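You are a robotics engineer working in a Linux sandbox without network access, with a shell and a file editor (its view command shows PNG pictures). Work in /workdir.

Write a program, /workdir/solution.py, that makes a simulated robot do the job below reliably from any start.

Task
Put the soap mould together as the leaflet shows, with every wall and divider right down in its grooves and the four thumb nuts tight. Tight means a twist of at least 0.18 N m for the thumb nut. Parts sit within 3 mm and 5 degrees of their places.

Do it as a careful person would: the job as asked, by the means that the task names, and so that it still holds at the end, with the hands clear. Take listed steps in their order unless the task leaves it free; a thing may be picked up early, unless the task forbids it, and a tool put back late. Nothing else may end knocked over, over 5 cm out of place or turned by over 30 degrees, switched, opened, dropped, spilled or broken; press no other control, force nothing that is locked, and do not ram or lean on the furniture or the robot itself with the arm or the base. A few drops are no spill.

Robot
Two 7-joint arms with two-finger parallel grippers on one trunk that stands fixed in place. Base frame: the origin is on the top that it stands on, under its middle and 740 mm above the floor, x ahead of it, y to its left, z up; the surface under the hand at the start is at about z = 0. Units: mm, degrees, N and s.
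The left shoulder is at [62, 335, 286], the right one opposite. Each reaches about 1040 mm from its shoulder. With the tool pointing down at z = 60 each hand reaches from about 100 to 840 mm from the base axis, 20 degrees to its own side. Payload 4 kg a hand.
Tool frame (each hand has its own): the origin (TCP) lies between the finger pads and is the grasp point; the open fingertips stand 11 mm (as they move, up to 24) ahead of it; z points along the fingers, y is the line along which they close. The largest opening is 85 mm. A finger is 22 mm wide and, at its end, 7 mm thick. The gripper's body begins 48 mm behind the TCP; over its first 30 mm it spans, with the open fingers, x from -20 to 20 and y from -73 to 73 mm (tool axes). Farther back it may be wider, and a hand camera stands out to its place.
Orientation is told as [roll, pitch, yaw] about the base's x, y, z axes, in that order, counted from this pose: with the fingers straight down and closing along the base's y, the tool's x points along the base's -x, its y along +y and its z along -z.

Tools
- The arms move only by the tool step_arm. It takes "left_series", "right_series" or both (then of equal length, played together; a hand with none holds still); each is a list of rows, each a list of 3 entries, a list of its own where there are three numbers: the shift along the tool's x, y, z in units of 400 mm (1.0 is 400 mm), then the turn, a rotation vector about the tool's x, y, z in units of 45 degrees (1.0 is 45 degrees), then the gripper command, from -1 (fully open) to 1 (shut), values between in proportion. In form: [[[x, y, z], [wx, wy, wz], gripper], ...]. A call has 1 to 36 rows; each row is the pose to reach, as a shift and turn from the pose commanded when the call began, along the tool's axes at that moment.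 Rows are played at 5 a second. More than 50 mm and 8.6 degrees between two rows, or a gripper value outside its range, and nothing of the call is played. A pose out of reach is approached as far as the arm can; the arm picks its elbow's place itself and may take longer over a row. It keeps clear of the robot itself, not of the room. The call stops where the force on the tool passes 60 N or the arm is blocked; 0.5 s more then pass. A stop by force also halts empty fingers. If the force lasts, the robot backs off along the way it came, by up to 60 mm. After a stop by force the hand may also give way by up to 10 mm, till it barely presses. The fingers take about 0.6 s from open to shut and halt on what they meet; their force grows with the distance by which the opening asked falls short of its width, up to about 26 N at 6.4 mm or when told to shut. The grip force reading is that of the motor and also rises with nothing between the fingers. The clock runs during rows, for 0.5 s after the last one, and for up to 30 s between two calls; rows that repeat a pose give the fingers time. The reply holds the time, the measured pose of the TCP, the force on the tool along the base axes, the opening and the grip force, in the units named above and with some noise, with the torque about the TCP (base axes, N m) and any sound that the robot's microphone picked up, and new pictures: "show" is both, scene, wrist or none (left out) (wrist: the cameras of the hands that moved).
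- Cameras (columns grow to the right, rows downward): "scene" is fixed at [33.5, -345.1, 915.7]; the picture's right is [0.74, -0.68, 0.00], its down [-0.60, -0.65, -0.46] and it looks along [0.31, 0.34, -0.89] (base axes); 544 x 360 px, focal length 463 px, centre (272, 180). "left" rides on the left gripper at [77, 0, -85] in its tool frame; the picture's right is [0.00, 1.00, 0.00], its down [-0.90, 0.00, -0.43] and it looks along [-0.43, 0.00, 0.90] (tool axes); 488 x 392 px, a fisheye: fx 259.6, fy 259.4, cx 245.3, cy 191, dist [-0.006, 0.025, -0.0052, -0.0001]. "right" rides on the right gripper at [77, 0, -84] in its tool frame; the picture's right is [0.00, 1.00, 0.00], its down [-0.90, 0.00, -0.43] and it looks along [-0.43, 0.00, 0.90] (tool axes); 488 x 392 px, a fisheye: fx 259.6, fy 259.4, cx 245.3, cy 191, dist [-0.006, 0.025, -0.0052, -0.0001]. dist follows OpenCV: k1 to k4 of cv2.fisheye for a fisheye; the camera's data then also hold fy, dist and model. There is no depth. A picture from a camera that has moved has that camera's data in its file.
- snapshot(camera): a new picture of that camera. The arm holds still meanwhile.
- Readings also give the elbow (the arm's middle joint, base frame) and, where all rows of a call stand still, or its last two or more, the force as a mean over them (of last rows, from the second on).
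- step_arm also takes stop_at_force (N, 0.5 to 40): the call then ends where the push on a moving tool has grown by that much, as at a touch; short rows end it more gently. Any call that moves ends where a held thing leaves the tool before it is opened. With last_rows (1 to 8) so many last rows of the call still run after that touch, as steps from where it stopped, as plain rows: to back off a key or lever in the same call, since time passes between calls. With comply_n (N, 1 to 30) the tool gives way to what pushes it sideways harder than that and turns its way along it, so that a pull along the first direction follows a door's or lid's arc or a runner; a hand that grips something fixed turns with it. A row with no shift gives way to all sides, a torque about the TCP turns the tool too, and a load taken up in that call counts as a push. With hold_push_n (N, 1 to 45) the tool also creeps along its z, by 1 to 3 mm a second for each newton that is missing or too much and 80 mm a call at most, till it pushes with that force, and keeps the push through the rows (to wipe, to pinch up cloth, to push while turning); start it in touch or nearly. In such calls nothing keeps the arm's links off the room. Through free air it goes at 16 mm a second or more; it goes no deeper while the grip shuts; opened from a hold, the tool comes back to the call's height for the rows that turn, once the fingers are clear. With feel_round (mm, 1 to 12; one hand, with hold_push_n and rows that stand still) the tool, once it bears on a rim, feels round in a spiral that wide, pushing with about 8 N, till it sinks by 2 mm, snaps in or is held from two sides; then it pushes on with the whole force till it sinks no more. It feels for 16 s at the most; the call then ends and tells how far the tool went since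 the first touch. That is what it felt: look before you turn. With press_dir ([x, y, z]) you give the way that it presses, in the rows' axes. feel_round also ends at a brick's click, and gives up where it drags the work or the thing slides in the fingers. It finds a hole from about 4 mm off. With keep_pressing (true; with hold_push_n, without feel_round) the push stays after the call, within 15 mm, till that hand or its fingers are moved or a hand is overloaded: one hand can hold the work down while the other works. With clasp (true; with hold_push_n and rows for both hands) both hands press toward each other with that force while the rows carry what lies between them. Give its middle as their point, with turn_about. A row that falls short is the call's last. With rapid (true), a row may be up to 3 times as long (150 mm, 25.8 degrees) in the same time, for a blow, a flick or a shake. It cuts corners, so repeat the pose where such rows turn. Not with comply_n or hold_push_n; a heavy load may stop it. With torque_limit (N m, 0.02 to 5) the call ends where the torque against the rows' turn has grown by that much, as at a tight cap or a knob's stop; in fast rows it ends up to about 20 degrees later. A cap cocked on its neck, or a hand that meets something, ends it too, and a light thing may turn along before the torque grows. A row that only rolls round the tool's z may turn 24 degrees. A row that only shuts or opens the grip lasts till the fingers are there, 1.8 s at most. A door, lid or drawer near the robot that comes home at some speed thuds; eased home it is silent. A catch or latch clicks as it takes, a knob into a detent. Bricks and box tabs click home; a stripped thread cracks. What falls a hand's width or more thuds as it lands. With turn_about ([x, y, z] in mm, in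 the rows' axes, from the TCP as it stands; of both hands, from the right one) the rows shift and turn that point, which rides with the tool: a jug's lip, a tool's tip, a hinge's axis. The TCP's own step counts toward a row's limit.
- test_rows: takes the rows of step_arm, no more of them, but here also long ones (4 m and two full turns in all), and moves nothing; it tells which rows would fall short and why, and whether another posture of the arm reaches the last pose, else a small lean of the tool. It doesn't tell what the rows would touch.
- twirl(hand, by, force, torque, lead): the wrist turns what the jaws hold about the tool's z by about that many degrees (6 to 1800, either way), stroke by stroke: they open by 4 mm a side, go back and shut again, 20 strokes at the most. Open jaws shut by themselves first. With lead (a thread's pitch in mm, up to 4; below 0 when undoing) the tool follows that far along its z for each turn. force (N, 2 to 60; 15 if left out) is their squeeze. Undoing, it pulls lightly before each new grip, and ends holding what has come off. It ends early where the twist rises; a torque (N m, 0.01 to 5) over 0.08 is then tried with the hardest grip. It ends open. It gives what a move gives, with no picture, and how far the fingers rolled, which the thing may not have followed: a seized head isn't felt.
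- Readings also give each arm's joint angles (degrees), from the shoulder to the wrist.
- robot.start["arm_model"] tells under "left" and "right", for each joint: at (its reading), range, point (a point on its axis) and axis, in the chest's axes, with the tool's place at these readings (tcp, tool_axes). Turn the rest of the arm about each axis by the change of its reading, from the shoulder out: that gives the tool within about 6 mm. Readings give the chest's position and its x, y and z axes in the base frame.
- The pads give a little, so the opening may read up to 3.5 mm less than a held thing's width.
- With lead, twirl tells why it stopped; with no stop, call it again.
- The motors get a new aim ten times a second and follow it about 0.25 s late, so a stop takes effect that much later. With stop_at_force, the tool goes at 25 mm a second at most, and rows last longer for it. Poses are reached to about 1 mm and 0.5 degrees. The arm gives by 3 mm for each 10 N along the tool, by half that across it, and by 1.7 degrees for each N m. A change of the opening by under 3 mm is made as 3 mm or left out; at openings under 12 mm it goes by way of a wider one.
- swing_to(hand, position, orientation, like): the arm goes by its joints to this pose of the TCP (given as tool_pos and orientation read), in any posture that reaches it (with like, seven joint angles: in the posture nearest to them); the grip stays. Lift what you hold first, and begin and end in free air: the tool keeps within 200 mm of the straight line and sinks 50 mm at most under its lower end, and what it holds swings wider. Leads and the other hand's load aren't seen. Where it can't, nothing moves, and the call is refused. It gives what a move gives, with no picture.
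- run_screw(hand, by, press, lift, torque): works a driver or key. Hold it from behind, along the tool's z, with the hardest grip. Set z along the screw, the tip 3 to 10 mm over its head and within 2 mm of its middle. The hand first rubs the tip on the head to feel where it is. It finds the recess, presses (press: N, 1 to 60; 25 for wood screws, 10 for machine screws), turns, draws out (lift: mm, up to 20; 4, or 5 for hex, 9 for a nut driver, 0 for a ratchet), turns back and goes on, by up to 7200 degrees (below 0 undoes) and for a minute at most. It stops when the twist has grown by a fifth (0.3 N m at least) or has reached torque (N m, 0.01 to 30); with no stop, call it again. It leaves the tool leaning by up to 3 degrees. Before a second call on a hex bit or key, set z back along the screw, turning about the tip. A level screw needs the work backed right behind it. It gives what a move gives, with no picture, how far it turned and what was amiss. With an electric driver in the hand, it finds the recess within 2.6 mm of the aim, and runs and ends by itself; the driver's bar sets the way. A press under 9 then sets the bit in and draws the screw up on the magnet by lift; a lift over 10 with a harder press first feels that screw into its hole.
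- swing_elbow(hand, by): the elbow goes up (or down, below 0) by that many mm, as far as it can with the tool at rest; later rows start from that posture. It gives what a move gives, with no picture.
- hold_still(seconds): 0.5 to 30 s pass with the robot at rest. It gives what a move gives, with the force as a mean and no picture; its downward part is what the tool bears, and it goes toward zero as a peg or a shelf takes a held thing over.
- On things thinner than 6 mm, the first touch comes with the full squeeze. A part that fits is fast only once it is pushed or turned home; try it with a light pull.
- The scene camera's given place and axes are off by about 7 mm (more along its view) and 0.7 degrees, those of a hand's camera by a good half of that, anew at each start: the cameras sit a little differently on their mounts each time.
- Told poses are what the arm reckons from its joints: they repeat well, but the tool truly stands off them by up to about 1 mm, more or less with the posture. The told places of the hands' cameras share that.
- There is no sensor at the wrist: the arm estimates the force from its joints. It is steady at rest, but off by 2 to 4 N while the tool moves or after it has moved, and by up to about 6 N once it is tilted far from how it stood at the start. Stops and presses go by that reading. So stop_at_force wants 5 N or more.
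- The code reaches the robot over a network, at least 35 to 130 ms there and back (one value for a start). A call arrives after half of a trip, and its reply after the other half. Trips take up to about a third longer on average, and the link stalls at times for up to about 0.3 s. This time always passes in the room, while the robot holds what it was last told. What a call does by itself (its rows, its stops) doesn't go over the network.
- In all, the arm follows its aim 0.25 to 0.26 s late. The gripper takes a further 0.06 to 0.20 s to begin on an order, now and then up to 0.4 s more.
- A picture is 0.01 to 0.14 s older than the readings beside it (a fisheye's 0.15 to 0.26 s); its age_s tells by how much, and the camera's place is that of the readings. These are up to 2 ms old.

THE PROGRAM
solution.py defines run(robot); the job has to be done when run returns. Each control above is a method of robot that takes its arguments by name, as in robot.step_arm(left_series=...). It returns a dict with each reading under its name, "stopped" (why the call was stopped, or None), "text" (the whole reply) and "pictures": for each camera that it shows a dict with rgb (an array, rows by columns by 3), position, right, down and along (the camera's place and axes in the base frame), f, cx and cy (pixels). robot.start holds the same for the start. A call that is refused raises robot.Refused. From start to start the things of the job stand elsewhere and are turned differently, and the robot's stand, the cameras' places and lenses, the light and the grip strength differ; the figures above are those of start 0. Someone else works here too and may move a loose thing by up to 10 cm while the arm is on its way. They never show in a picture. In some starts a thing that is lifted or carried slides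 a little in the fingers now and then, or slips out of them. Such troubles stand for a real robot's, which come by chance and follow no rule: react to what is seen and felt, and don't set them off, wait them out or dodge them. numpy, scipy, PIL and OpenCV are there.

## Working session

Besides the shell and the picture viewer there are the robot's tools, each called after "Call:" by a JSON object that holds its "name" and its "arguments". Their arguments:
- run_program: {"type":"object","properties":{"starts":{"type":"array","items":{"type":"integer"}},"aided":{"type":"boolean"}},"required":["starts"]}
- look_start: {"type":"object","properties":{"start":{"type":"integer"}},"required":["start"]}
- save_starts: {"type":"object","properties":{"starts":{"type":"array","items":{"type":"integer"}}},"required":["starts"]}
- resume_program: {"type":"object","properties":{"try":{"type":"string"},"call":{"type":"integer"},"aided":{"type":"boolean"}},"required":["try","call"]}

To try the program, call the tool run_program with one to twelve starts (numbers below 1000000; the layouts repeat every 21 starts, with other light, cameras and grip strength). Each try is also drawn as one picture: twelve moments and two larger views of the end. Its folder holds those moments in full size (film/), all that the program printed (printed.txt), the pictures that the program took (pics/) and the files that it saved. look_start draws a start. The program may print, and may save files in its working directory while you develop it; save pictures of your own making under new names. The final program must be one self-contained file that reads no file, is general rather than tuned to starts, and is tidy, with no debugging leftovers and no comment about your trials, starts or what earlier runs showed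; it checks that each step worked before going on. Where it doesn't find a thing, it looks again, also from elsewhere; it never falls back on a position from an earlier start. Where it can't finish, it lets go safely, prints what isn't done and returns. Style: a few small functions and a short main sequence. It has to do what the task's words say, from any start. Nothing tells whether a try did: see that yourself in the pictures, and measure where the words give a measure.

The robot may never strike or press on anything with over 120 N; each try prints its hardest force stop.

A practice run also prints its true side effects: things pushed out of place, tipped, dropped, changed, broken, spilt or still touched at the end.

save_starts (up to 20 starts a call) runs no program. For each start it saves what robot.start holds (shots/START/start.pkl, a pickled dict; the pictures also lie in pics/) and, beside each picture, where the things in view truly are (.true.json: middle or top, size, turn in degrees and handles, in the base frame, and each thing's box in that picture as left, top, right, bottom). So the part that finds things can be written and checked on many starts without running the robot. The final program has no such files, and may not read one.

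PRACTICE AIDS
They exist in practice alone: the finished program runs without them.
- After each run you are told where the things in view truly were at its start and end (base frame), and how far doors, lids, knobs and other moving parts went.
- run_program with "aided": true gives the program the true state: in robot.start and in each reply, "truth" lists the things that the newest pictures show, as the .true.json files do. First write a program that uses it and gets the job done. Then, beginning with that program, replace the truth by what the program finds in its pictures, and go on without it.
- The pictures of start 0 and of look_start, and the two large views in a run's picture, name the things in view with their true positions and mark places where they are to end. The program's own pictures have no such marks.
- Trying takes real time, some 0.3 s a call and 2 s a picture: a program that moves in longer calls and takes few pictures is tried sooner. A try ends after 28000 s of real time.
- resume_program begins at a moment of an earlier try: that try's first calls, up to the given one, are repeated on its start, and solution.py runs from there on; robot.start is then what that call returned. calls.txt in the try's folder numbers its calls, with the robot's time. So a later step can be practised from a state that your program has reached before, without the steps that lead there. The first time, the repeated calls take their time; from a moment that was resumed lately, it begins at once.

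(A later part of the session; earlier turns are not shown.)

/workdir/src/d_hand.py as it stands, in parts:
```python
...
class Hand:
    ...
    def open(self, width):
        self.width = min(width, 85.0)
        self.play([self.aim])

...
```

Call:
{"name": "run_program", "arguments": {"starts": [3,18,0,9]}}

```text
start 3: the program ran to its end; ended at 52 s after 352 calls; force stops 0; side effects: none; picture: runs/011_start3/film.png
truly, at the start (base frame, mm): mould base middle [310.0, 140.0, 53.0], turned -90.0 degrees; long wall middle [280.0, 370.0, 34.0], turned 0.0 degrees; end wall middle [202.0, -150.0, 34.0], turned 180.0 degrees; clamp bar middle [260.0, -258.0, 25.0], turned -90.0 degrees; long wall middle [280.0, 316.0, 34.0], turned 0.0 degrees; end wall middle [358.0, -150.0, 34.0], turned 0.0 degrees; clamp bar middle [260.0, -312.0, 25.0], turned -90.0 degrees; long divider middle [280.0, 425.0, 30.0], turned 0.0 degrees; short divider middle [206.0, -205.0, 30.0], turned 0.0 degrees; short divider middle [354.0, -205.0, 30.0], turned 0.0 degrees; short divider middle [250.0, 480.0, 30.0], turned 0.0 degrees; thumb nut middle [121.0, 259.0, 12.0], turned 93.0 degrees; thumb nut middle [142.0, 208.0, 17.0], turned -108.0 degrees; thumb nut middle [121.0, 117.0, 12.0], turned 85.0 degrees; thumb nut middle [132.0, 57.0, 17.0], turned 22.0 degrees; mould leaflet middle [548.0, 163.0, 133.0], turned -90.0 degrees
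truly, at the end (base frame, mm): mould base middle [310.0, 140.0, 53.0], turned -90.0 degrees; long wall middle [280.0, 370.0, 34.0], turned 0.0 degrees; end wall middle [202.0, -150.0, 34.0], turned 180.0 degrees; clamp bar middle [260.0, -258.0, 25.0], turned -90.0 degrees; long wall middle [280.0, 316.0, 34.0], turned 0.0 degrees; end wall middle [358.0, -150.0, 34.0], turned 0.0 degrees; clamp bar middle [260.0, -312.0, 25.0], turned -90.0 degrees; long divider middle [280.0, 425.0, 30.0], turned 0.0 degrees; short divider middle [206.0, -205.0, 30.0], turned 0.0 degrees; short divider middle [354.0, -205.0, 30.0], turned 0.0 degrees; short divider middle [250.0, 480.0, 30.0], turned 0.0 degrees; thumb nut middle [121.0, 259.0, 12.0], turned 93.0 degrees; thumb nut middle [142.0, 208.0, 17.0], turned -108.0 degrees; thumb nut middle [121.0, 117.0, 12.0], turned 85.0 degrees; thumb nut middle [132.0, 57.0, 17.0], turned 22.0 degrees; mould leaflet middle [548.0, 163.0, 133.0], turned -90.0 degrees

.
.
.
.
.
.
.
.
.
.
.
.
.
.
.
.
.
.
.
.
.
.
.
.
.
.
.
.
.
.
.
.
.
.
.
.
.
.
.
.
.
.
.
.
.
.
.
.
.
.
.
.
.
.
.
.
.
.
.
.
.
.
.
.
.
.
.
.
.
.
.
.
.
.
.
.
.
.
.
.
.
.
.
.
.
.
.
.
.
.
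.
.
.
.
.
.
.
.
.
.
.
.
.
.
.
.
.
.
.
.
.
.
.
.
.
.
.
.
.
.
.
.
.
.
.
.
.
.
.
.
.
.
.
.
.
.
.
.
.
.
.
.
.
.
.
.
.
.
.
.
.
.
.
.
.
.
.
.
.
.
.
.
.
.
.
.
.
.
.
.
.
.
.
.
.
.
.
.
.
.
.
.
.
.
.
.
.
.
.
.
.
.
.
.
.
.
.
.
.
.
.
.
.
.
.
.
.
.
.
.
.
.
.
.
.
.
.
.
.
.
.
.
.
.
.
.
.
.
.
.
.
.
.
.
.
.
.
.
.
.
.
.
.
.
.
.
.
.
.
.
.
.
.
.
.
.
.
.
.
.
.
.
.
.
.
.
.
.
.
.
.
.
.
.
.
.
.
.
.
.
.
.
.
.
.
.
.
.
.
.
.
.
.
.
.
.
.
.
.
.
.
.
.
.
.
.
.
.
.
.
.
.
.
.
.
.
.
.
.
.
.
.
.
.
.
.
.
.
.
.
.
.
.
.
.
.
.
.
.
.
.
.
.
.
.
.
.
.
.
.
.
.
.
.
.
.
.
.
.
.
.
.
.
.
.
.
.
.
.
.
.
.
.
.
.
.
.
.
.
.
.
.
.
.
.
.
.
.
.
.
.
.
.
.
.
.
.
.
.
.
.
.
.
.
.
.
.
.
.
.
.
.
.
.
.
.
.
.
.
.
.
.
.
.
.
.
.
.
.
.
.
.
.
.
.
.
.
.
.
.
.
.
.
.
.
.
.
.
.
.
.
.
.
.
.
.
.
.
.
.
.
.
.
.
.
.
.
.
.
.
.
.
.
.
.
.
.
.
.
.
.
.
.
.
.
.
.
.
.
.
.
.
.
.
.
.
.
.
.
.
.
.
.
.
.
.
.
.
.
.
.
.
.
.
.
.
.
.
.
.
.
.
.
.
.
.
.
.
.
.
.
.
.
.
.
.
.
.
.
.
.
.
.
.
.
.
.
.
.
.
.
.
.
.
.
.
.
.
.
.
.
.
.
.
.
.
.
.
.
.
.
.
.
.
.
.
.
.
.
.
.
.
.
.
.
.
.
.
.
.
.
.
.
.
.
.
.
.
.
.
.
.
.
.
.
.
.
.
.
.
.
.
.
.
.
.
.
.
.
.
.
.
.
.
.
.
.
.
.
.
.
.
.
.
.
.
.
.
.
.
.
.
.
.
.
.
.
.
.
.
.
.
.
.
.
.
.
.
.
.
.
.
.
.
.
.
.
.
.
.
.
.
.
.
.
.
.
.
.
.
.
.
.
.
.
.
.
.
.
.
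.
.
.
.
.
.
.
.
.
.
.
.
.
.
.
.
.
.
.
.
.
.
.
.
.
.
.
.
.
.
.
.
.
.
.
.
.
.
.
.
.
.
.
.
.
.
.
.
.
.
.
.
.
.
.
.
.
.
.
.
.
.
.
.
.
.
.
.
.
.
.
.
.
.
.
.
.
.
.
.
.
.
.
.
.
.
.
.
.
.
.
.
.
.
.
.
.
.
.
.
.
.
.
.
.
.
.
.
.
.
.
.
.
.
.
.
.
.
.
.
.
.
.
.
.
.
.
.
.
.
.
.
.
.
.
.
.
.
.
.
.
.
.
.
.
.
.
.
.
.
.
.
.
.
.
.
.
.
.
.
.
.
.
.
.
.
.
.
.
.
.
.
.
.
.
.
.
.
.
.
.
.
.
.
.
.
.
.
.
.
.
.
.
.
.
.
.
.
.
.
.
.
.
.
.
.
.
.
.
.
.
.
.
.
.
.
.
.
.
.
.
.
.
.
.
.
.
.
.
.
.
.
.
.
.
.
.
.
.
.
.
.
.
.
.
.
.
.
.
.
.
.
.
.
.
.
.
.
.
.
.
.
.
.
.
.
.
.
.
.
.
.
.
.
.
.
.
.
.
.
.
.
.
.
.
.
.
.
.
.
.
.
.
.
.
.
.
.
.
.
.
.
.
.
.
.
.
.
.
.
.
.
.
.
.
.
.
.
.
.
.
.
.
.
.
.
.
.
.
.
.
.
.
.
.
.
.
.
.
.
.
.
.
.
.
.
.
.
.
.
.
.
.
.
.
.
.
.
.
.
.
.
.
.
.
.
.
.
.
.
.
.
.
.
.
.
.
.
.
.
.
.
.
.
.
.
.
.
.
.
.
.
.
.
.
.
.
.
.
.
.
.
.
.
.
.
.
.
.
.
.
.
.
.
.
.
.
.
.
.
.
.
.
.
.
.
.
.
.
.
.
.
.
.
.
.
.
.
.
.
.
.
.
.
.
.
.
.
.
.
.
.
.
.
.
.
.
.
.
.
.
.
.
.
.
.
.
.
.
.
.
.
.
.
.
.
.
.
.
.
.
.
.
.
.
.
.
.
.
.
.
.
.
.
.
.
.
.
.
.
.
.
.
.
.
.
.
.
.
.
.
.
.
.
.
.
.
.
.
.
.
.
.
.
.
.
.
.
.
.
.
.
.
.
.
.
.
.
.
.
.
.
.
.
.
.
.
.
.
.
.
.
.
.
.
.
.
.
.

start 18: the program ran to its end; ended at 60 s after 352 calls; force stops 0; side effects: none; picture: runs/011_start18/film.png
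truly, at the start (base frame, mm): mould base middle [310.0, 140.0, 53.0], turned -90.0 degrees; long wall middle [280.0, 370.0, 34.0], turned 0.0 degrees; end wall middle [202.0, -150.0, 34.0], turned 180.0 degrees; clamp bar middle [260.0, -258.0, 25.0], turned -90.0 degrees; long wall middle [280.0, 316.0, 34.0], turned 0.0 degrees; end wall middle [358.0, -150.0, 34.0], turned 0.0 degrees; clamp bar middle [260.0, -312.0, 25.0], turned -90.0 degrees; long divider middle [280.0, 425.0, 30.0], turned 0.0 degrees; short divider middle [206.0, -205.0, 30.0], turned 0.0 degrees; short divider middle [354.0, -205.0, 30.0], turned 0.0 degrees; short divider middle [250.0, 480.0, 30.0], turned 0.0 degrees; thumb nut middle [121.0, 232.0, 12.0], turned 50.0 degrees; thumb nut middle [155.0, 180.0, 17.0], turned -90.0 degrees; thumb nut middle [121.0, 120.0, 10.0], turned 23.0 degrees; thumb nut middle [155.0, 50.0, 17.0], turned -90.0 degrees; mould leaflet middle [545.0, 95.0, 133.0], turned -90.0 degrees
truly, at the end (base frame, mm): mould base middle [310.0, 140.0, 53.0], turned -90.0 degrees; long wall middle [280.0, 370.0, 34.0], turned 0.0 degrees; end wall middle [202.0, -150.0, 34.0], turned 180.0 degrees; clamp bar middle [260.0, -258.0, 25.0], turned -90.0 degrees; long wall middle [280.0, 316.0, 34.0], turned 0.0 degrees; end wall middle [358.0, -150.0, 34.0], turned 0.0 degrees; clamp bar middle [260.0, -312.0, 25.0], turned -90.0 degrees; long divider middle [280.0, 425.0, 30.0], turned 0.0 degrees; short divider middle [206.0, -205.0, 30.0], turned 0.0 degrees; short divider middle [354.0, -205.0, 30.0], turned 0.0 degrees; short divider middle [250.0, 480.0, 30.0], turned 0.0 degrees; thumb nut middle [121.0, 232.0, 12.0], turned 50.0 degrees; thumb nut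 middle [155.0, 180.0, 17.0], turned -90.0 degrees; thumb nut middle [121.0, 120.0, 10.0], turned 23.0 degrees; thumb nut middle [155.0, 50.0, 17.0], turned -90.0 degrees; mould leaflet middle [545.0, 95.0, 133.0], turned -90.0 degrees

.
.
.
.
.
.
.
.
.
.
.
.
.
.
.
.
.
.
.
.
.
.
.
.
.
.
.
.
.
.
.
.
.
.
.
.
.
.
.
.
.
.
.
.
.
.
.
.
.
.
.
.
.
.
.
.
.
.
.
.
.
.
.
.
.
.
.
.
.
.
.
.
.
.
.
.
.
.
.
.
.
.
.
.
.
.
.
.
.
.
.
.
.
.
.
.
.
.
.
.
.
.
.
.
.
.
.
.
.
.
.
.
.
.
.
.
.
.
.
.
.
.
.
.
.
.
.
.
.
.
.
.
.
.
.
.
.
.
.
.
.
.
.
.
.
.
.
.
.
.
.
.
.
.
.
.
.
.
.
.
.
.
.
.
.
.
.
.
.
.
.
.
.
.
.
.
.
.
.
.
.
.
.
.
.
.
.
.
.
.
.
.
.
.
.
.
.
.
.
.
.
.
.
.
.
.
.
.
.
.
.
.
.
.
.
.
.
.
.
.
.
.
.
.
.
.
.
.
.
.
.
.
.
.
.
.
.
.
.
.
.
.
.
.
.
.
.
.
.
.
.
.
.
.
.
.
.
.
.
.
.
.
.
.
.
.
.
.
.
.
.
.
.
.
.
.
.
.
.
.
.
.
.
.
.
.
.
.
.
.
.
.
.
.
.
.
.
.
.
.
.
.
.
.
.
.
.
.
.
.
.
.
.
.
.
.
.
.
.
.
.
.
.
.
.
.
.
.
.
.
.
.
.
.
.
.
.
.
.
.
.
.
.
.
.
.
.
.
.
.
.
.
.
.
.
.
.
.
.
.
.
.
.
.
.
.
.
.
.
.
.
.
.
.
.
.
.
.
.
.
.
.
.
.
.
.
.
.
.
.
.
.
.
.
.
.
.
.
.
.
.
.
.
.
.
.
.
.
.
.
.
.
.
.
.
.
.
.
.
.
.
.
.
.
.
.
.
.
.
.
.
.
.
.
.
.
.
.
.
.
.
.
.
.
.
.
.
.
.
.
.
.
.
.
.
.
.
.
.
.
.
.
.
.
.
.
.
.
.
.
.
.
.
.
.
.
.
.
.
.
.
.
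.
.
.
.
.
.
.
.
.
.
.
.
.
.
.
.
.
.
.
.
.
.
.
.
.
.
.
.
.
.
.
.
.
.
.
.
.
.
.
.
.
.
.
.
.
.
.
.
.
.
.
.
.
.
.
.
.
.
.
.
.
.
.
.
.
.
.
.
.
.
.
.
.
.
.
.
.
.
.
.
.
.
.
.
.
.
.
.
.
.
.
.
.
.
.
.
.
.
.
.
.
.
.
.
.
.
.
.
.
.
.
.
.
.
.
.
.
.
.
.
.
.
.
.
.
.
.
.
.
.
.
.
.
.
.
.
.
.
.
.
.
.
.
.
.
.
.
.
.
.
.
.
.
.
.
.
.
.
.
.
.
.
.
.
.
.
.
.
.
.
.
.
.
.
.
.
.
.
.
.
.
.
.
.
.
.
.
.
.
.
.
.
.
.
.
.
.
.
.
.
.
.
.
.
.
.
.
.
.
.
.
.
.
.
.
.
.
.
.
.
.
.
.
.
.
.
.
.
.
.
.
.
.
.
.
.
.
.
.
.
.
.
.
.
.
.
.
.
.
.
.
.
.
.
.
.
.
.
.
.
.
.
.
.
.
.
.
.
.
.
.
.
.
.
.
.
.
.
.
.
.
.
.
.
.
.
.
.
.
.
.
.
.
.
.
.
.
.
.
.
.
.
.
.
.
.
.
.
.
.
.
.
.
.
.
.
.
.
.
.
.
.
.
.
.
.
.
.
.
.
.
.
.
.
.
.
.
.
.
.
.
.
.
.
.
.
.
.
.
.
.
.
.
.
.
.
.
.
.
.
.
.
.
.
.
.
.
.
.
.
.
.
.
.
.
.
.
.
.
.
.
.
.
.
.
.
.
.
.
.
.
.
.
.
.
.
.
.
.
.
.
.
.
.
.
.
.
.
.
.
.
.
.
.
.
.
.
.
.
.
.
.
.
.
.
.
.
.
.
.
.
.
.
.
.
.
.
.
.
.
.
.
.
.
.
.
.
.
.
.
.
.
.
.
.
.
.
.
.
.
.
.
.
.
.
.
.
.
.
.
.
.
.
.
.
.
.
.
.
.
.
.
.
.
.
.
.
.
.
.
.
.
.
.
.
.
.
.
.
.
.
.
.
.
.
.
.
.
.
.
.
.
.
.
.
.
.
.
.
.
.
.
.
.
.
.
.
.
.
.
.
.
.
.
.
.
.
.
.
.
.
.
.
.
.
.
.
.
.
.
.
.
.
.
.
.
.
.
.
.
.
.
.
.
.
.
.
.
.
.
.
.
.
.
.
.
.
.
.
.
.
.
.
.
.
.
.
.
.
.
.
.
.
.
.
.
.
.
.
.
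.
.
.
.
.
.
.
.
.
.
.
.
.
.
.
.
.
.
.
.
.
.
.
.
.
.
.
.
.
.
.
.
.
.
.
.
.
.
.
.
.
.
.
.
.
.
.
.
.
.
.
.
.
.
.
.
.
.
.
.
.
.
.
.
.
.
.
.
.
.
.
.
.
.
.
.
.
.
.
.
.
.
.
.
.
.
.
.
.
.
.
.
.
.
.
.
.
.
.
.
.
.
.
.
.
.
.
.
.
.
.
.
.
.
.
.
.
.
.
.
.
.
.
.
.
.
.
.
.
.
.
.
.
.
.
.
.
.
.
.
.
.
.
.
.
.
.
.
.
.
.
.
.
.
.
.
.
.
.
.
.
.
.
.
.
.
.

start 0: the program ran to its end; ended at 56 s after 352 calls; force stops 0; side effects: none; picture: runs/011_start0/film.png
truly, at the start (base frame, mm): mould base middle [405.0, 139.0, 53.0], turned -89.0 degrees; long wall middle [372.0, 369.0, 34.0], turned 1.0 degrees; end wall middle [301.0, -152.0, 34.0], turned -179.0 degrees; clamp bar middle [360.0, -259.0, 25.0], turned -89.0 degrees; long wall middle [373.0, 315.0, 34.0], turned 1.0 degrees; end wall middle [457.0, -150.0, 34.0], turned 1.0 degrees; clamp bar middle [361.0, -313.0, 25.0], turned -89.0 degrees; long divider middle [371.0, 424.0, 30.0], turned 1.0 degrees; short divider middle [306.0, -207.0, 30.0], turned 1.0 degrees; short divider middle [454.0, -205.0, 30.0], turned 1.0 degrees; short divider middle [340.0, 478.0, 30.0], turned 1.0 degrees; thumb nut middle [208.0, 270.0, 13.0], turned 98.0 degrees; thumb nut middle [249.0, 177.0, 17.0], turned -89.0 degrees; thumb nut middle [255.0, 129.0, 17.0], turned 116.0 degrees; thumb nut middle [251.0, 47.0, 17.0], turned -89.0 degrees; mould leaflet middle [649.0, 119.0, 133.0], turned -91.0 degrees
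truly, at the end (base frame, mm): mould base middle [405.0, 139.0, 53.0], turned -89.0 degrees; long wall middle [372.0, 369.0, 34.0], turned 1.0 degrees; end wall middle [301.0, -152.0, 34.0], turned -179.0 degrees; clamp bar middle [360.0, -259.0, 25.0], turned -89.0 degrees; long wall middle [373.0, 315.0, 34.0], turned 1.0 degrees; end wall middle [457.0, -150.0, 34.0], turned 1.0 degrees; clamp bar middle [361.0, -313.0, 25.0], turned -89.0 degrees; long divider middle [371.0, 424.0, 30.0], turned 1.0 degrees; short divider middle [306.0, -207.0, 30.0], turned 1.0 degrees; short divider middle [454.0, -205.0, 30.0], turned 1.0 degrees; short divider middle [340.0, 478.0, 30.0], turned 1.0 degrees; thumb nut middle [208.0, 270.0, 13.0], turned 98.0 degrees; thumb nut middle [249.0, 177.0, 17.0], turned -89.0 degrees; thumb nut middle [255.0, 129.0, 17.0], turned 116.0 degrees; thumb nut middle [251.0, 47.0, 17.0], turned -89.0 degrees; blue t-shirt middle [161.0, 672.0, 37.0], its own corners (two of the hem, then the upper outer ends) [[143.0, 630.0, 8.0], [148.0, 696.0, 7.0], [143.0, 763.0, 7.0], [204.0, 617.0, 7.0]], the middle of its top edge [171.0, 711.0, 42.0], 20% lying open

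.
.
.
.
.
.
.
.
.
.
.
.
.
.
.
.
.
.
.
.
.
.
.
.
.
.
.
.
.
.
.
.
.
.
.
.
.
.
.
.
.
.
.
.
.
.
.
.
.
.
.
.
.
.
.
.
.
.
.
.
.
.
.
.
.
.
.
.
.
.
.
.
.
.
.
.
.
.
.
.
.
.
.
.
.
.
.
.
.
.
.
.
.
.
.
.
.
.
.
.
.
.
.
.
.
.
.
.
.
.
.
.
.
.
.
.
.
.
.
.
.
.
.
.
.
.
.
.
.
.
.
.
.
.
.
.
.
.
.
.
.
.
.
.
.
.
.
.
.
.
.
.
.
.
.
.
.
.
.
.
.
.
.
.
.
.
.
.
.
.
.
.
.
.
.
.
.
.
.
.
.
.
.
.
.
.
.
.
.
.
.
.
.
.
.
.
.
.
.
.
.
.
.
.
.
.
.
.
.
.
.
.
.
.
.
.
.
.
.
.
.
.
.
.
.
.
.
.
.
.
.
.
.
.
.
.
.
.
.
.
.
.
.
.
.
.
.
.
.
.
.
.
.
.
.
.
.
.
.
.
.
.
.
.
.
.
.
.
.
.
.
.
.
.
.
.
.
.
.
.
.
.
.
.
.
.
.
.
.
.
.
.
.
.
.
.
.
.
.
.
.
.
.
.
.
.
.
.
.
.
.
.
.
.
.
.
.
.
.
.
.
.
.
.
.
.
.
.
.
.
.
.
.
.
.
.
.
.
.
.
.
.
.
.
.
.
.
.
.
.
.
.
.
.
.
.
.
.
.
.
.
.
.
.
.
.
.
.
.
.
.
.
.
.
.
.
.
.
.
.
.
.
.
.
.
.
.
.
.
.
.
.
.
.
.
.
.
.
.
.
.
.
.
.
.
.
.
.
.
.
.
.
.
.
.
.
.
.
.
.
.
.
.
.
.
.
.
.
.
.
.
.
.
.
.
.
.
.
.
.
.
.
.
.
.
.
.
.
.
.
.
.
.
.
.
.
.
.
.
.
.
.
.
.
.
.
.
.
.
.
.
.
.
.
.
.
.
.
.
.
.
.
.
.
.
.
.
.
.
.
.
.
.
.
.
.
.
.
.
.
.
.
.
.
.
.
.
.
.
.
.
.
.
.
.
.
.
.
.
.
.
.
.
.
.
.
.
.
.
.
.
.
.
.
.
.
.
.
.
.
.
.
.
.
.
.
.
.
.
.
.
.
.
.
.
.
.
.
.
.
.
.
.
.
.
.
.
.
.
.
.
.
.
.
.
.
.
.
.
.
.
.
.
.
.
.
.
.
.
.
.
.
.
.
.
.
.
.
.
.
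.
.
.
.
.
.
.
.
.
.
.
.
.
.
.
.
.
.
.
.
.
.
.
.
.
.
.
.
.
.
.
.
.
.
.
.
.
.
.
.
.
.
.
.
.
.
.
.
.
.
.
.
.
.
.
.
.
.
.
.
.
.
.
.
.
.
.
.
.
.
.
.
.
.
.
.
.
.
.
.
.
.
.
.
.
.
.
.
.
.
.
.
.
.
.
.
.
.
.
.
.
.
.
.
.
.
.
.
.
.
.
.
.
.
.
.
.
.
.
.
.
.
.
.
.
.
.
.
.
.
.
.
.
.
.
.
.
.
.
.
.
.
.
.
.
.
.
.
.
.
.
.
.
.
.
.
.
.
.
.
.
.
.
.
.
.
.
.
.
.
.
.
.
.
.
.
.
.
.
.
.
.
.
.
.
.
.
.
.
.
.
.
.
.
.
.
.
.
.
.
.
.
.
.
.
.
.
.
.
.
.
.
.
.
.
.
.
.
.
.
.
.
.
.
.
.
.
.
.
.
.
.
.
.
.
.
.
.
.
.
.
.
.
.
.
.
.
.
.
.
.
.
.
.
.
.
.
.
.
.
.
.
.
.
.
.
.
.
.
.
.
.
.
.
.
.
.
.
.
.
.
.
.
.
.
.
.
.
.
.
.
.
.
.
.
.
.
.
.
.
.
.
.
.
.
.
.
.
.
.
.
.
.
.
.
.
.
.
.
.
.
.
.
.
.
.
.
.
.
.
.
.
.
.
.
.
.
.
.
.
.
.
.
.
.
.
.
.
.
.
.
.
.
.
.
.
.
.
.
.
.
.
.
.
.
.
.
.
.
.
.
.
.
.
.
.
.
.
.
.
.
.
.
.
.
.
.
.
.
.
.
.
.
.
.
.
.
.
.
.
.
.
.
.
.
.
.
.
.
.
.
.
.
.
.
.
.
.
.
.
.
.
.
.
.
.
.
.
.
.
.
.
.
.
.
.
.
.
.
.
.
.
.
.
.
.
.
.
.
.
.
.
.
.
.
.
.
.
.
.
.
.
.
.
.
.
.
.
.
.
.
.
.
.
.
.
.
.
.
.
.
.
.
.
.
.
.
.
.
.
.
.
.
.
.
.
.
.
.
.
.
.
.
.
.
.
.
.
.
.
.
.
.
.
.
.
.
.
.
.
.
.
.
.
.
.
.
.
.
.
.
.
.
.
.
.
.
.
.
.
.
.
.
.
.
.
.
.
.
.
.
.
.
.
.
.
.
.
.
.
.
.
.
.
.
.
.
.
.
.
.
.
.
.
.
.
.
.
.
.
.
.
.
.
.
.
.
.
.
.
.
.
.
.
.
.
.
.
.
.
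.
.
.
.
.
.
.
.
.
.
.
.
.
.
.
.
.
.
.
.
.
.
.
.
.
.
.
.
.
.
.
.
.
.
.
.
.
.
.
.
.
.
.
.
.
.
.
.
.

start 9: the program ran to its end; ended at 48 s after 352 calls; force stops 0; side effects: none; picture: runs/011_start9/film.png
truly, at the start (base frame, mm): mould base middle [408.0, 134.0, 53.0], turned -91.0 degrees; long wall middle [381.0, 365.0, 34.0], turned -1.0 degrees; end wall middle [297.0, -154.0, 34.0], turned 179.0 degrees; clamp bar middle [353.0, -263.0, 25.0], turned -91.0 degrees; long wall middle [381.0, 311.0, 34.0], turned -1.0 degrees; end wall middle [453.0, -156.0, 34.0], turned -1.0 degrees; clamp bar middle [352.0, -317.0, 25.0], turned -91.0 degrees; long divider middle [382.0, 420.0, 30.0], turned -1.0 degrees; short divider middle [300.0, -209.0, 30.0], turned -1.0 degrees; short divider middle [448.0, -211.0, 30.0], turned -1.0 degrees; short divider middle [353.0, 475.0, 30.0], turned -1.0 degrees; thumb nut middle [222.0, 254.0, 12.0], turned 145.0 degrees; thumb nut middle [234.0, 161.0, 17.0], turned 52.0 degrees; thumb nut middle [213.0, 91.0, 13.0], turned -85.0 degrees; thumb nut middle [252.0, 46.0, 17.0], turned -91.0 degrees; mould leaflet middle [645.0, 95.0, 133.0], turned -90.0 degrees
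truly, at the end (base frame, mm): mould base middle [408.0, 134.0, 53.0], turned -91.0 degrees; long wall middle [381.0, 365.0, 34.0], turned -1.0 degrees; end wall middle [297.0, -154.0, 34.0], turned 179.0 degrees; clamp bar middle [353.0, -263.0, 25.0], turned -91.0 degrees; long wall middle [381.0, 311.0, 34.0], turned -1.0 degrees; end wall middle [453.0, -156.0, 34.0], turned -1.0 degrees; clamp bar middle [352.0, -317.0, 25.0], turned -91.0 degrees; long divider middle [382.0, 420.0, 30.0], turned -1.0 degrees; short divider middle [300.0, -209.0, 30.0], turned -1.0 degrees; short divider middle [448.0, -211.0, 30.0], turned -1.0 degrees; short divider middle [353.0, 475.0, 30.0], turned -1.0 degrees; thumb nut middle [222.0, 254.0, 12.0], turned 145.0 degrees; thumb nut middle [234.0, 161.0, 17.0], turned 52.0 degrees; thumb nut middle [213.0, 91.0, 13.0], turned -85.0 degrees; thumb nut middle [252.0, 46.0, 17.0], turned -91.0 degrees; blue t-shirt middle [161.0, 672.0, 37.0], its own corners (two of the hem, then the upper outer ends) [[143.0, 630.0, 8.0], [148.0, 696.0, 7.0], [143.0, 763.0, 7.0], [204.0, 617.0, 7.0]], the middle of its top edge [171.0, 711.0, 42.0], 20% lying open

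.
.
.
.
.
.
.
.
.
.
.
.
.
.
.
.
.
.
.
.
.
.
.
.
.
.
.
.
.
.
.
.
.
.
.
.
.
.
.
.
.
.
.
.
.
.
.
.
.
.
.
.
.
.
.
.
.
.
.
.
.
.
.
.
.
.
.
.
.
.
.
.
.
.
.
.
.
.
.
.
.
.
.
.
.
.
.
.
.
.
.
.
.
.
.
.
.
.
.
.
.
.
.
.
.
.
.
.
.
.
.
.
.
.
.
.
.
.
.
.
.
.
.
.
.
.
.
.
.
.
.
.
.
.
.
.
.
.
.
.
.
.
.
.
.
.
.
.
.
.
.
.
.
.
.
.
.
.
.
.
.
.
.
.
.
.
.
.
.
.
.
.
.
.
.
.
.
.
.
.
.
.
.
.
.
.
.
.
.
.
.
.
.
.
.
.
.
.
.
.
.
.
.
.
.
.
.
.
.
.
.
.
.
.
.
.
.
.
.
.
.
.
.
.
.
.
.
.
.
.
.
.
.
.
.
.
.
.
.
.
.
.
.
.
.
.
.
.
.
.
.
.
.
.
.
.
.
.
.
.
.
.
.
.
.
.
.
.
.
.
.
.
.
.
.
.
.
.
.
.
.
.
.
.
.
.
.
.
.
.
.
.
.
.
.
.
.
.
.
.
.
.
.
.
.
.
.
.
.
.
.
.
.
.
.
.
.
.
.
.
.
.
.
.
.
.
.
.
.
.
.
.
.
.
.
.
.
.
.
.
.
.
.
.
.
.
.
.
.
.
.
.
.
.
.
.
.
.
.
.
.
.
.
.
.
.
.
.
.
.
.
.
.
.
.
.
.
.
.
.
.
.
.
.
.
.
.
.
.
.
.
.
.
.
.
.
.
.
.
.
.
.
.
.
.
.
.
.
.
.
.
.
.
.
.
.
.
.
.
.
.
.
.
.
.
.
.
.
.
.
.
.
.
.
.
.
.
.
.
.
.
.
.
.
.
.
.
.
.
.
.
.
.
.
.
.
.
.
.
.
.
.
.
.
.
.
.
.
.
.
.
.
.
.
.
.
.
.
.
.
.
.
.
.
.
.
.
.
.
.
.
.
.
.
.
.
.
.
.
.
.
.
.
.
.
.
.
.
.
.
.
.
.
.
.
.
.
.
.
.
.
.
.
.
.
.
.
.
.
.
.
.
.
.
.
.
.
.
.
.
.
.
.
.
.
.
.
.
.
.
.
.
.
.
.
.
.
.
.
.
.
.
.
.
.
.
.
.
.
.
.
.
.
.
.
.
.
.
.
.
.
.
.
.
.
.
.
.
.
.
.
.
.
.
.
.
.
.
.
.
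.
.
.
.
.
.
.
.
.
.
.
.
.
.
.
.
.
.
.
.
.
.
.
.
.
.
.
.
.
.
.
.
.
.
.
.
.
.
.
.
.
.
.
.
.
.
.
.
.
.
.
.
.
.
.
.
.
.
.
.
.
.
.
.
.
.
.
.
.
.
.
.
.
.
.
.
.
.
.
.
.
.
.
.
.
.
.
.
.
.
.
.
.
.
.
.
.
.
.
.
.
.
.
.
.
.
.
.
.
.
.
.
.
.
.
.
.
.
.
.
.
.
.
.
.
.
.
.
.
.
.
.
.
.
.
.
.
.
.
.
.
.
.
.
.
.
.
.
.
.
.
.
.
.
.
.
.
.
.
.
.
.
.
.
.
.
.
.
.
.
.
.
.
.
.
.
.
.
.
.
.
.
.
.
.
.
.
.
.
.
.
.
.
.
.
.
.
.
.
.
.
.
.
.
.
.
.
.
.
.
.
.
.
.
.
.
.
.
.
.
.
.
.
.
.
.
.
.
.
.
.
.
.
.
.
.
.
.
.
.
.
.
.
.
.
.
.
.
.
.
.
.
.
.
.
.
.
.
.
.
.
.
.
.
.
.
.
.
.
.
.
.
.
.
.
.
.
.
.
.
.
.
.
.
.
.
.
.
.
.
.
.
.
.
.
.
.
.
.
.
.
.
.
.
.
.
.
.
.
.
.
.
.
.
.
.
.
.
.
.
.
.
.
.
.
.
.
.
.
.
.
.
.
.
.
.
.
.
.
.
.
.
.
.
.
.
.
.
.
.
.
.
.
.
.
.
.
.
.
.
.
.
.
.
.
.
.
.
.
.
.
.
.
.
.
.
.
.
.
.
.
.
.
.
.
.
.
.
.
.
.
.
.
.
.
.
.
.
.
.
.
.
.
.
.
.
.
.
.
.
.
.
.
.
.
.
.
.
.
.
.
.
.
.
.
.
.
.
.
.
.
.
.
.
.
.
.
.
.
.
.
.
.
.
.
.
.
.
.
.
.
.
.
.
.
.
.
.
.
.
.
.
.
.
.
.
.
.
.
.
.
.
.
.
.
.
.
.
.
.
.
.
.
.
.
.
.
.
.
.
.
.
.
.
.
.
.
.
.
.
.
.
.
.
.
.
.
.
.
.
.
.
.
.
.
.
.
.
.
.
.
.
.
.
.
.
.
.
.
.
.
.
.
.
.
.
.
.
.
.
.
.
.
.
.
.
.
.
.
.
.
.
.
.
.
.
.
.
.
.
.
.
.
.
.
.
.
.
.
.
.
.
.
.
.
.
.
.
.
.
.
.
.
.
.
.
.
.
.
.
.
.
.
.
.
.
.
.
.
.
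.
.
.
.
.
.
.
.
.
.
.
.
.
.
.
.
.
.
.
.
.
.
.
.
.
.
.
.
.
.
.
.
.
.
.
.
.
.
.
.
.
.
.
.
.
.
.
.
.
```

```bash
cd /workdir; cat > dev/reach2.py <<'E'
import pickle,glob,re,collections,numpy as np
np.set_printoptions(suppress=True,linewidth=200,precision=0)
D=[d for f in glob.glob('runs/011_*/reach.pkl') for d in pickle.load(open(f,'rb'))]
c=collections.Counter((d[0],re.sub(r'[-\d.]+','N',d[5])[-110:]) for d in D)
for k,v in c.most_common(8): print(v,k)
for side in('left','right'):
    print(side,'share ok by wrist x (rows) and y (cols -150..450 by 75)')
    for x in range(-150,451,50):
        row=[]
        for y in range(-150,451,75):
            s=[ 'every row is in reach' in d[5] for d in D if d[0]==side and x<=d[2][0]<x+50 and y<=d[2][1]<y+75]
            row.append('%2d/%-2d'%(sum(s),len(s)) if s else '  .  ')
        print('%4d'%x,' '.join(row))
E
python3 dev/reach2.py
```

```text
861 ('right', 'every row is in reach')
244 ('left', 'every row is in reach')
150 ('right', 'osture reaches the last pose from here; it does with the tool turned by [N, N, N] degrees about the base axes)')
39 ('right', 'its end (N is at the shoulder); short by N mm and N degrees; another posture of the arm reaches the last pose)')
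26 ('right', 'e arm would meet the other arm; short by N mm and N degrees; another posture of the arm reaches the last pose)')
24 ('right', "rm would meet the robot's body; short by N mm and N degrees; another posture of the arm reaches the last pose)")
23 ('right', 'e arm would meet the other arm; short by N mm and N degrees; no clear posture reaches the last pose from here)')
15 ('left', 'osture reaches the last pose from here; it does with the tool turned by [N, N, N] degrees about the base axes)')
left share ok by wrist x (rows) and y (cols -150..450 by 75)
-150   .     .     .    0/3    .     .     .     .     .  
-100   .     .     .    0/1    .     .     .     .     .  
 -50  0/1   0/1   1/9   0/1    .     .     .     .     .  
   0  2/3   1/2   1/5    .     .     .     .     .     .  
  50  4/4   3/3  10/10   .     .     .     .     .     .  
 100  3/3   1/1  17/18  3/3    .     .     .     .     .  
 150  2/2   4/4   7/7   9/9    .     .     .     .     .  
 200  1/1   4/4  11/11 18/18  1/1    .     .     .     .  
 250  1/1  10/10  7/7   9/9   5/5    .     .     .     .  
 300  3/3   2/2   7/7   8/8   8/8   3/3   1/2   3/3   1/1 
 350   .    6/6   4/4  10/10  1/1   5/5   5/5   2/2   1/1 
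 400   .    1/1   2/2   5/5   7/7   3/3   1/1   1/1    .  
 450   .    2/2   2/2   3/3   1/1    .     .     .     .  
right share ok by wrist x (rows) and y (cols -150..450 by 75)
-150  0/1   0/3   0/2   0/2   0/5   0/1    .     .     .  
-100  0/1   0/1   0/6   0/7   3/5   1/7   0/2    .     .  
 -50  0/2   0/10  0/10  4/6   5/10  0/11  0/3    .     .  
   0   .    3/5   3/14 12/15 19/20  1/13  0/8    .     .  
  50   .    5/9  12/13 20/22 16/25  0/16  0/8    .     .  
 100  1/6  12/13 27/27 43/43 32/32  4/37  0/15   .     .  
 150  3/6  21/21 25/25 40/41 38/41 25/37  1/12   .     .  
 200  6/6  13/13 24/24 45/45 39/39 27/29  4/9    .     .  
 250  6/6  17/17 27/27 23/23 40/40 26/29  2/5    .     .  
 300  4/4   4/4   9/9  24/24 10/10 13/17  0/2    .     .  
 350  3/3   7/7   9/9  10/10 17/17  5/9    .     .     .  
 400  1/1   4/4  12/12 11/11  8/9   4/5    .     .     .  
 450   .    3/3   5/5   6/6   5/7   1/1    .     .     .  
```

```bash
cd /workdir; cat >> dev/reach2.py <<'E'
print('---')
def key(d):
    o=np.array([62,335 if d[0]=='right' else -335]); return np.hypot(*(d[2][:2]-o))
for lo in range(100,300,20):
    s=['every row' in d[5] for d in D if d[0]=='right' and lo<=key(d)<lo+20 and d[2][0]>60]; print(lo,sum(s),len(s))
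bad=[d for d in D if 'every row' not in d[5] and d[2][0]>70 and key(d)>170]
print(len(bad))
for d in bad[:28]: print(d[0],d[1][:3,3],d[2],'roll %.0f tilt %.0f'%(d[3],np.degrees(np.arccos(-d[1][2,2]))),d[4],re.sub('short by','',d[5])[:110])
E
python3 dev/reach2.py | sed -n '/---/,$p'
```

```text
---
100 3 28
120 27 42
140 25 32
160 38 44
180 50 53
200 63 65
220 56 61
240 61 61
260 66 70
280 64 67
41
right [139. 125.  21.] [260. 307. 240.] roll 105 tilt 45 20 right hand would fall short: row 15, 16 (row 15: joint 6 at its end (1 is at the shoulder);  23.0 mm and 3.0 d
right [218. 125.  29.] [375. 277. 248.] roll -96 tilt 45 32 right hand would fall short: row 26, 27, 28, 29, 30 (row 26: joint 6 at its end (1 is at the shoulder);  21.0 
right [264. 110.  33.] [102. -84. 210.] roll 108 tilt 55 18 right hand would fall short: row 8, 9, 10, 11, 12, 13, 14, 15, 16, 17, 18 (row 8: joint 4 at its end (1 is at 
right [231.  58.  25.] [359. 277. 202.] roll -24 tilt 55 25 right hand would fall short: row 18, 19, 20, 21, 22, 23, 24 (row 18: joint 6 at its end (1 is at the shoulder)
right [234.  90.  23.] [453. 217. 201.] roll -78 tilt 55 30 right hand would fall short: row 24, 25, 26, 27, 28 (row 24: joint 6 at its end (1 is at the shoulder);  24.0 
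right [243.  88.  23.] [232. 307. 242.] roll -129 tilt 45 19 right hand would fall short: row 17 (row 17: joint 6 at its end (1 is at the shoulder);  5.0 mm and 1.0 degree
right [119. 263.  32.] [ 95. 110. 300.] roll 73 tilt 30 22 right hand would fall short: row 17, 21, 22 (row 17: the arm would meet the robot's body;  10.0 mm and 1.0 deg
right [211. 105.  29.] [367. 259. 248.] roll -92 tilt 45 32 right hand would fall short: row 27, 28 (row 27: joint 6 at its end (1 is at the shoulder);  21.0 mm and 6.0 d
left [112.  75.  23.] [ 178. -170.  201.] roll 154 tilt 55 21 left hand would fall short: row 21 (row 21: the arm would meet the robot's body;  19.0 mm and 0.0 degrees; no 
left [104.  35.  31.] [104.  35. 340.] roll 153 tilt 0 34 left hand would fall short: row 34 (row 34: the arm would meet the robot's body;  19.0 mm and 0.0 degrees; no 
right [105. 233.  25.] [260. 225. 293.] roll -151 tilt 30 19 right hand would fall short: row 19 (row 19: the arm would meet the robot's body;  16.0 mm and 0.0 degrees; no
right [141.  75.  32.] [289. 281. 210.] roll -147 tilt 55 20 right hand would fall short: row 17, 18, 19 (row 17: joint 6 at its end (1 is at the shoulder);  22.0 mm and 1
right [173. 103.  30.] [ 200. -114.  249.] roll -21 tilt 45 22 right hand would fall short: row 19, 20 (row 19: joint 4 at its end (1 is at the shoulder);  12.0 mm and 0.0 d
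right [266.  99.  21.] [451. 216. 240.] roll -154 tilt 45 19 right hand would fall short: row 16, 17 (row 16: joint 6 at its end (1 is at the shoulder);  6.0 mm and 2.0 de
right [125. 251.  33.] [197. 216. 332.] roll 63 tilt 15 21 right hand would fall short: row 18, 19, 20, 21 (row 18: the arm would meet the robot's body;  17.0 mm and 0.0
right [151.  65.  28.] [342. 232. 205.] roll 14 tilt 55 20 right hand would fall short: row 15 (row 15: joint 6 at its end (1 is at the shoulder);  4.0 mm and 1.0 degree
right [122. 287.  20.] [187. 147. 288.] roll -152 tilt 30 20 right hand would fall short: row 18, 19, 20 (row 18: the arm would meet the robot's body;  5.0 mm and 1.0 degr
right [187. 141.  32.] [322. 313. 251.] roll -154 tilt 45 20 right hand would fall short: row 17, 18, 19 (row 17: joint 6 at its end (1 is at the shoulder);  35.0 mm and 1
right [274.  22.  26.] [352. 263. 204.] roll 121 tilt 55 18 right hand would fall short: row 13, 14, 15, 16 (row 13: joint 6 at its end (1 is at the shoulder);  42.0 mm a
right [254.  93.  30.] [125. -83. 249.] roll 110 tilt 45 18 right hand would fall short: row 11, 14, 15, 16, 17, 18 (row 11: joint 4 at its end (1 is at the shoulder);  2
right [114. 125.  33.] [ 180. -120.  210.] roll 143 tilt 55 20 right hand would fall short: row 13, 14, 15, 16, 17, 18, 19, 20 (row 13: joint 4 at its end (1 is at the shoul
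right [211. 177.  35.] [299. 304. 303.] roll 39 tilt 30 20 right hand would fall short: row 16 (row 16: joint 6 at its end (1 is at the shoulder);  7.0 mm and 1.0 degree
right [223. 136.  21.] [ 190. -115.  199.] roll 53 tilt 55 18 right hand would fall short: row 11, 12, 13, 14, 15, 16, 17, 18 (row 11: joint 4 at its end (1 is at the shoul
left [133. 262.  34.] [338. 339. 253.] roll -62 tilt 45 18 left hand would fall short: row 18 (row 18: the arm would meet the robot's body;  25.0 mm and 0.0 degrees; no 
right [266.  91.  32.] [126. -77. 251.] roll -51 tilt 45 28 right hand would fall short: row 25, 26 (row 25: joint 4 at its end (1 is at the shoulder);  23.0 mm and 0.0 d
right [162. 276.  33.] [242. 283. 332.] roll -48 tilt 15 23 right hand would fall short: row 23 (row 23: the arm would meet the robot's body;  24.0 mm and 0.0 degrees; no
right [132. 151.  34.] [ 94. -64. 253.] roll -144 tilt 45 20 right hand would fall short: row 15, 16, 18, 19, 20 (row 15: joint 4 at its end (1 is at the shoulder);  18.0 
right [231. 106.  22.] [121. -83. 240.] roll -94 tilt 45 34 right hand would fall short: row 23, 24, 25, 26, 30, 31, 32, 33 (row 23: joint 4, 7 at its end (1 is at the sh
```

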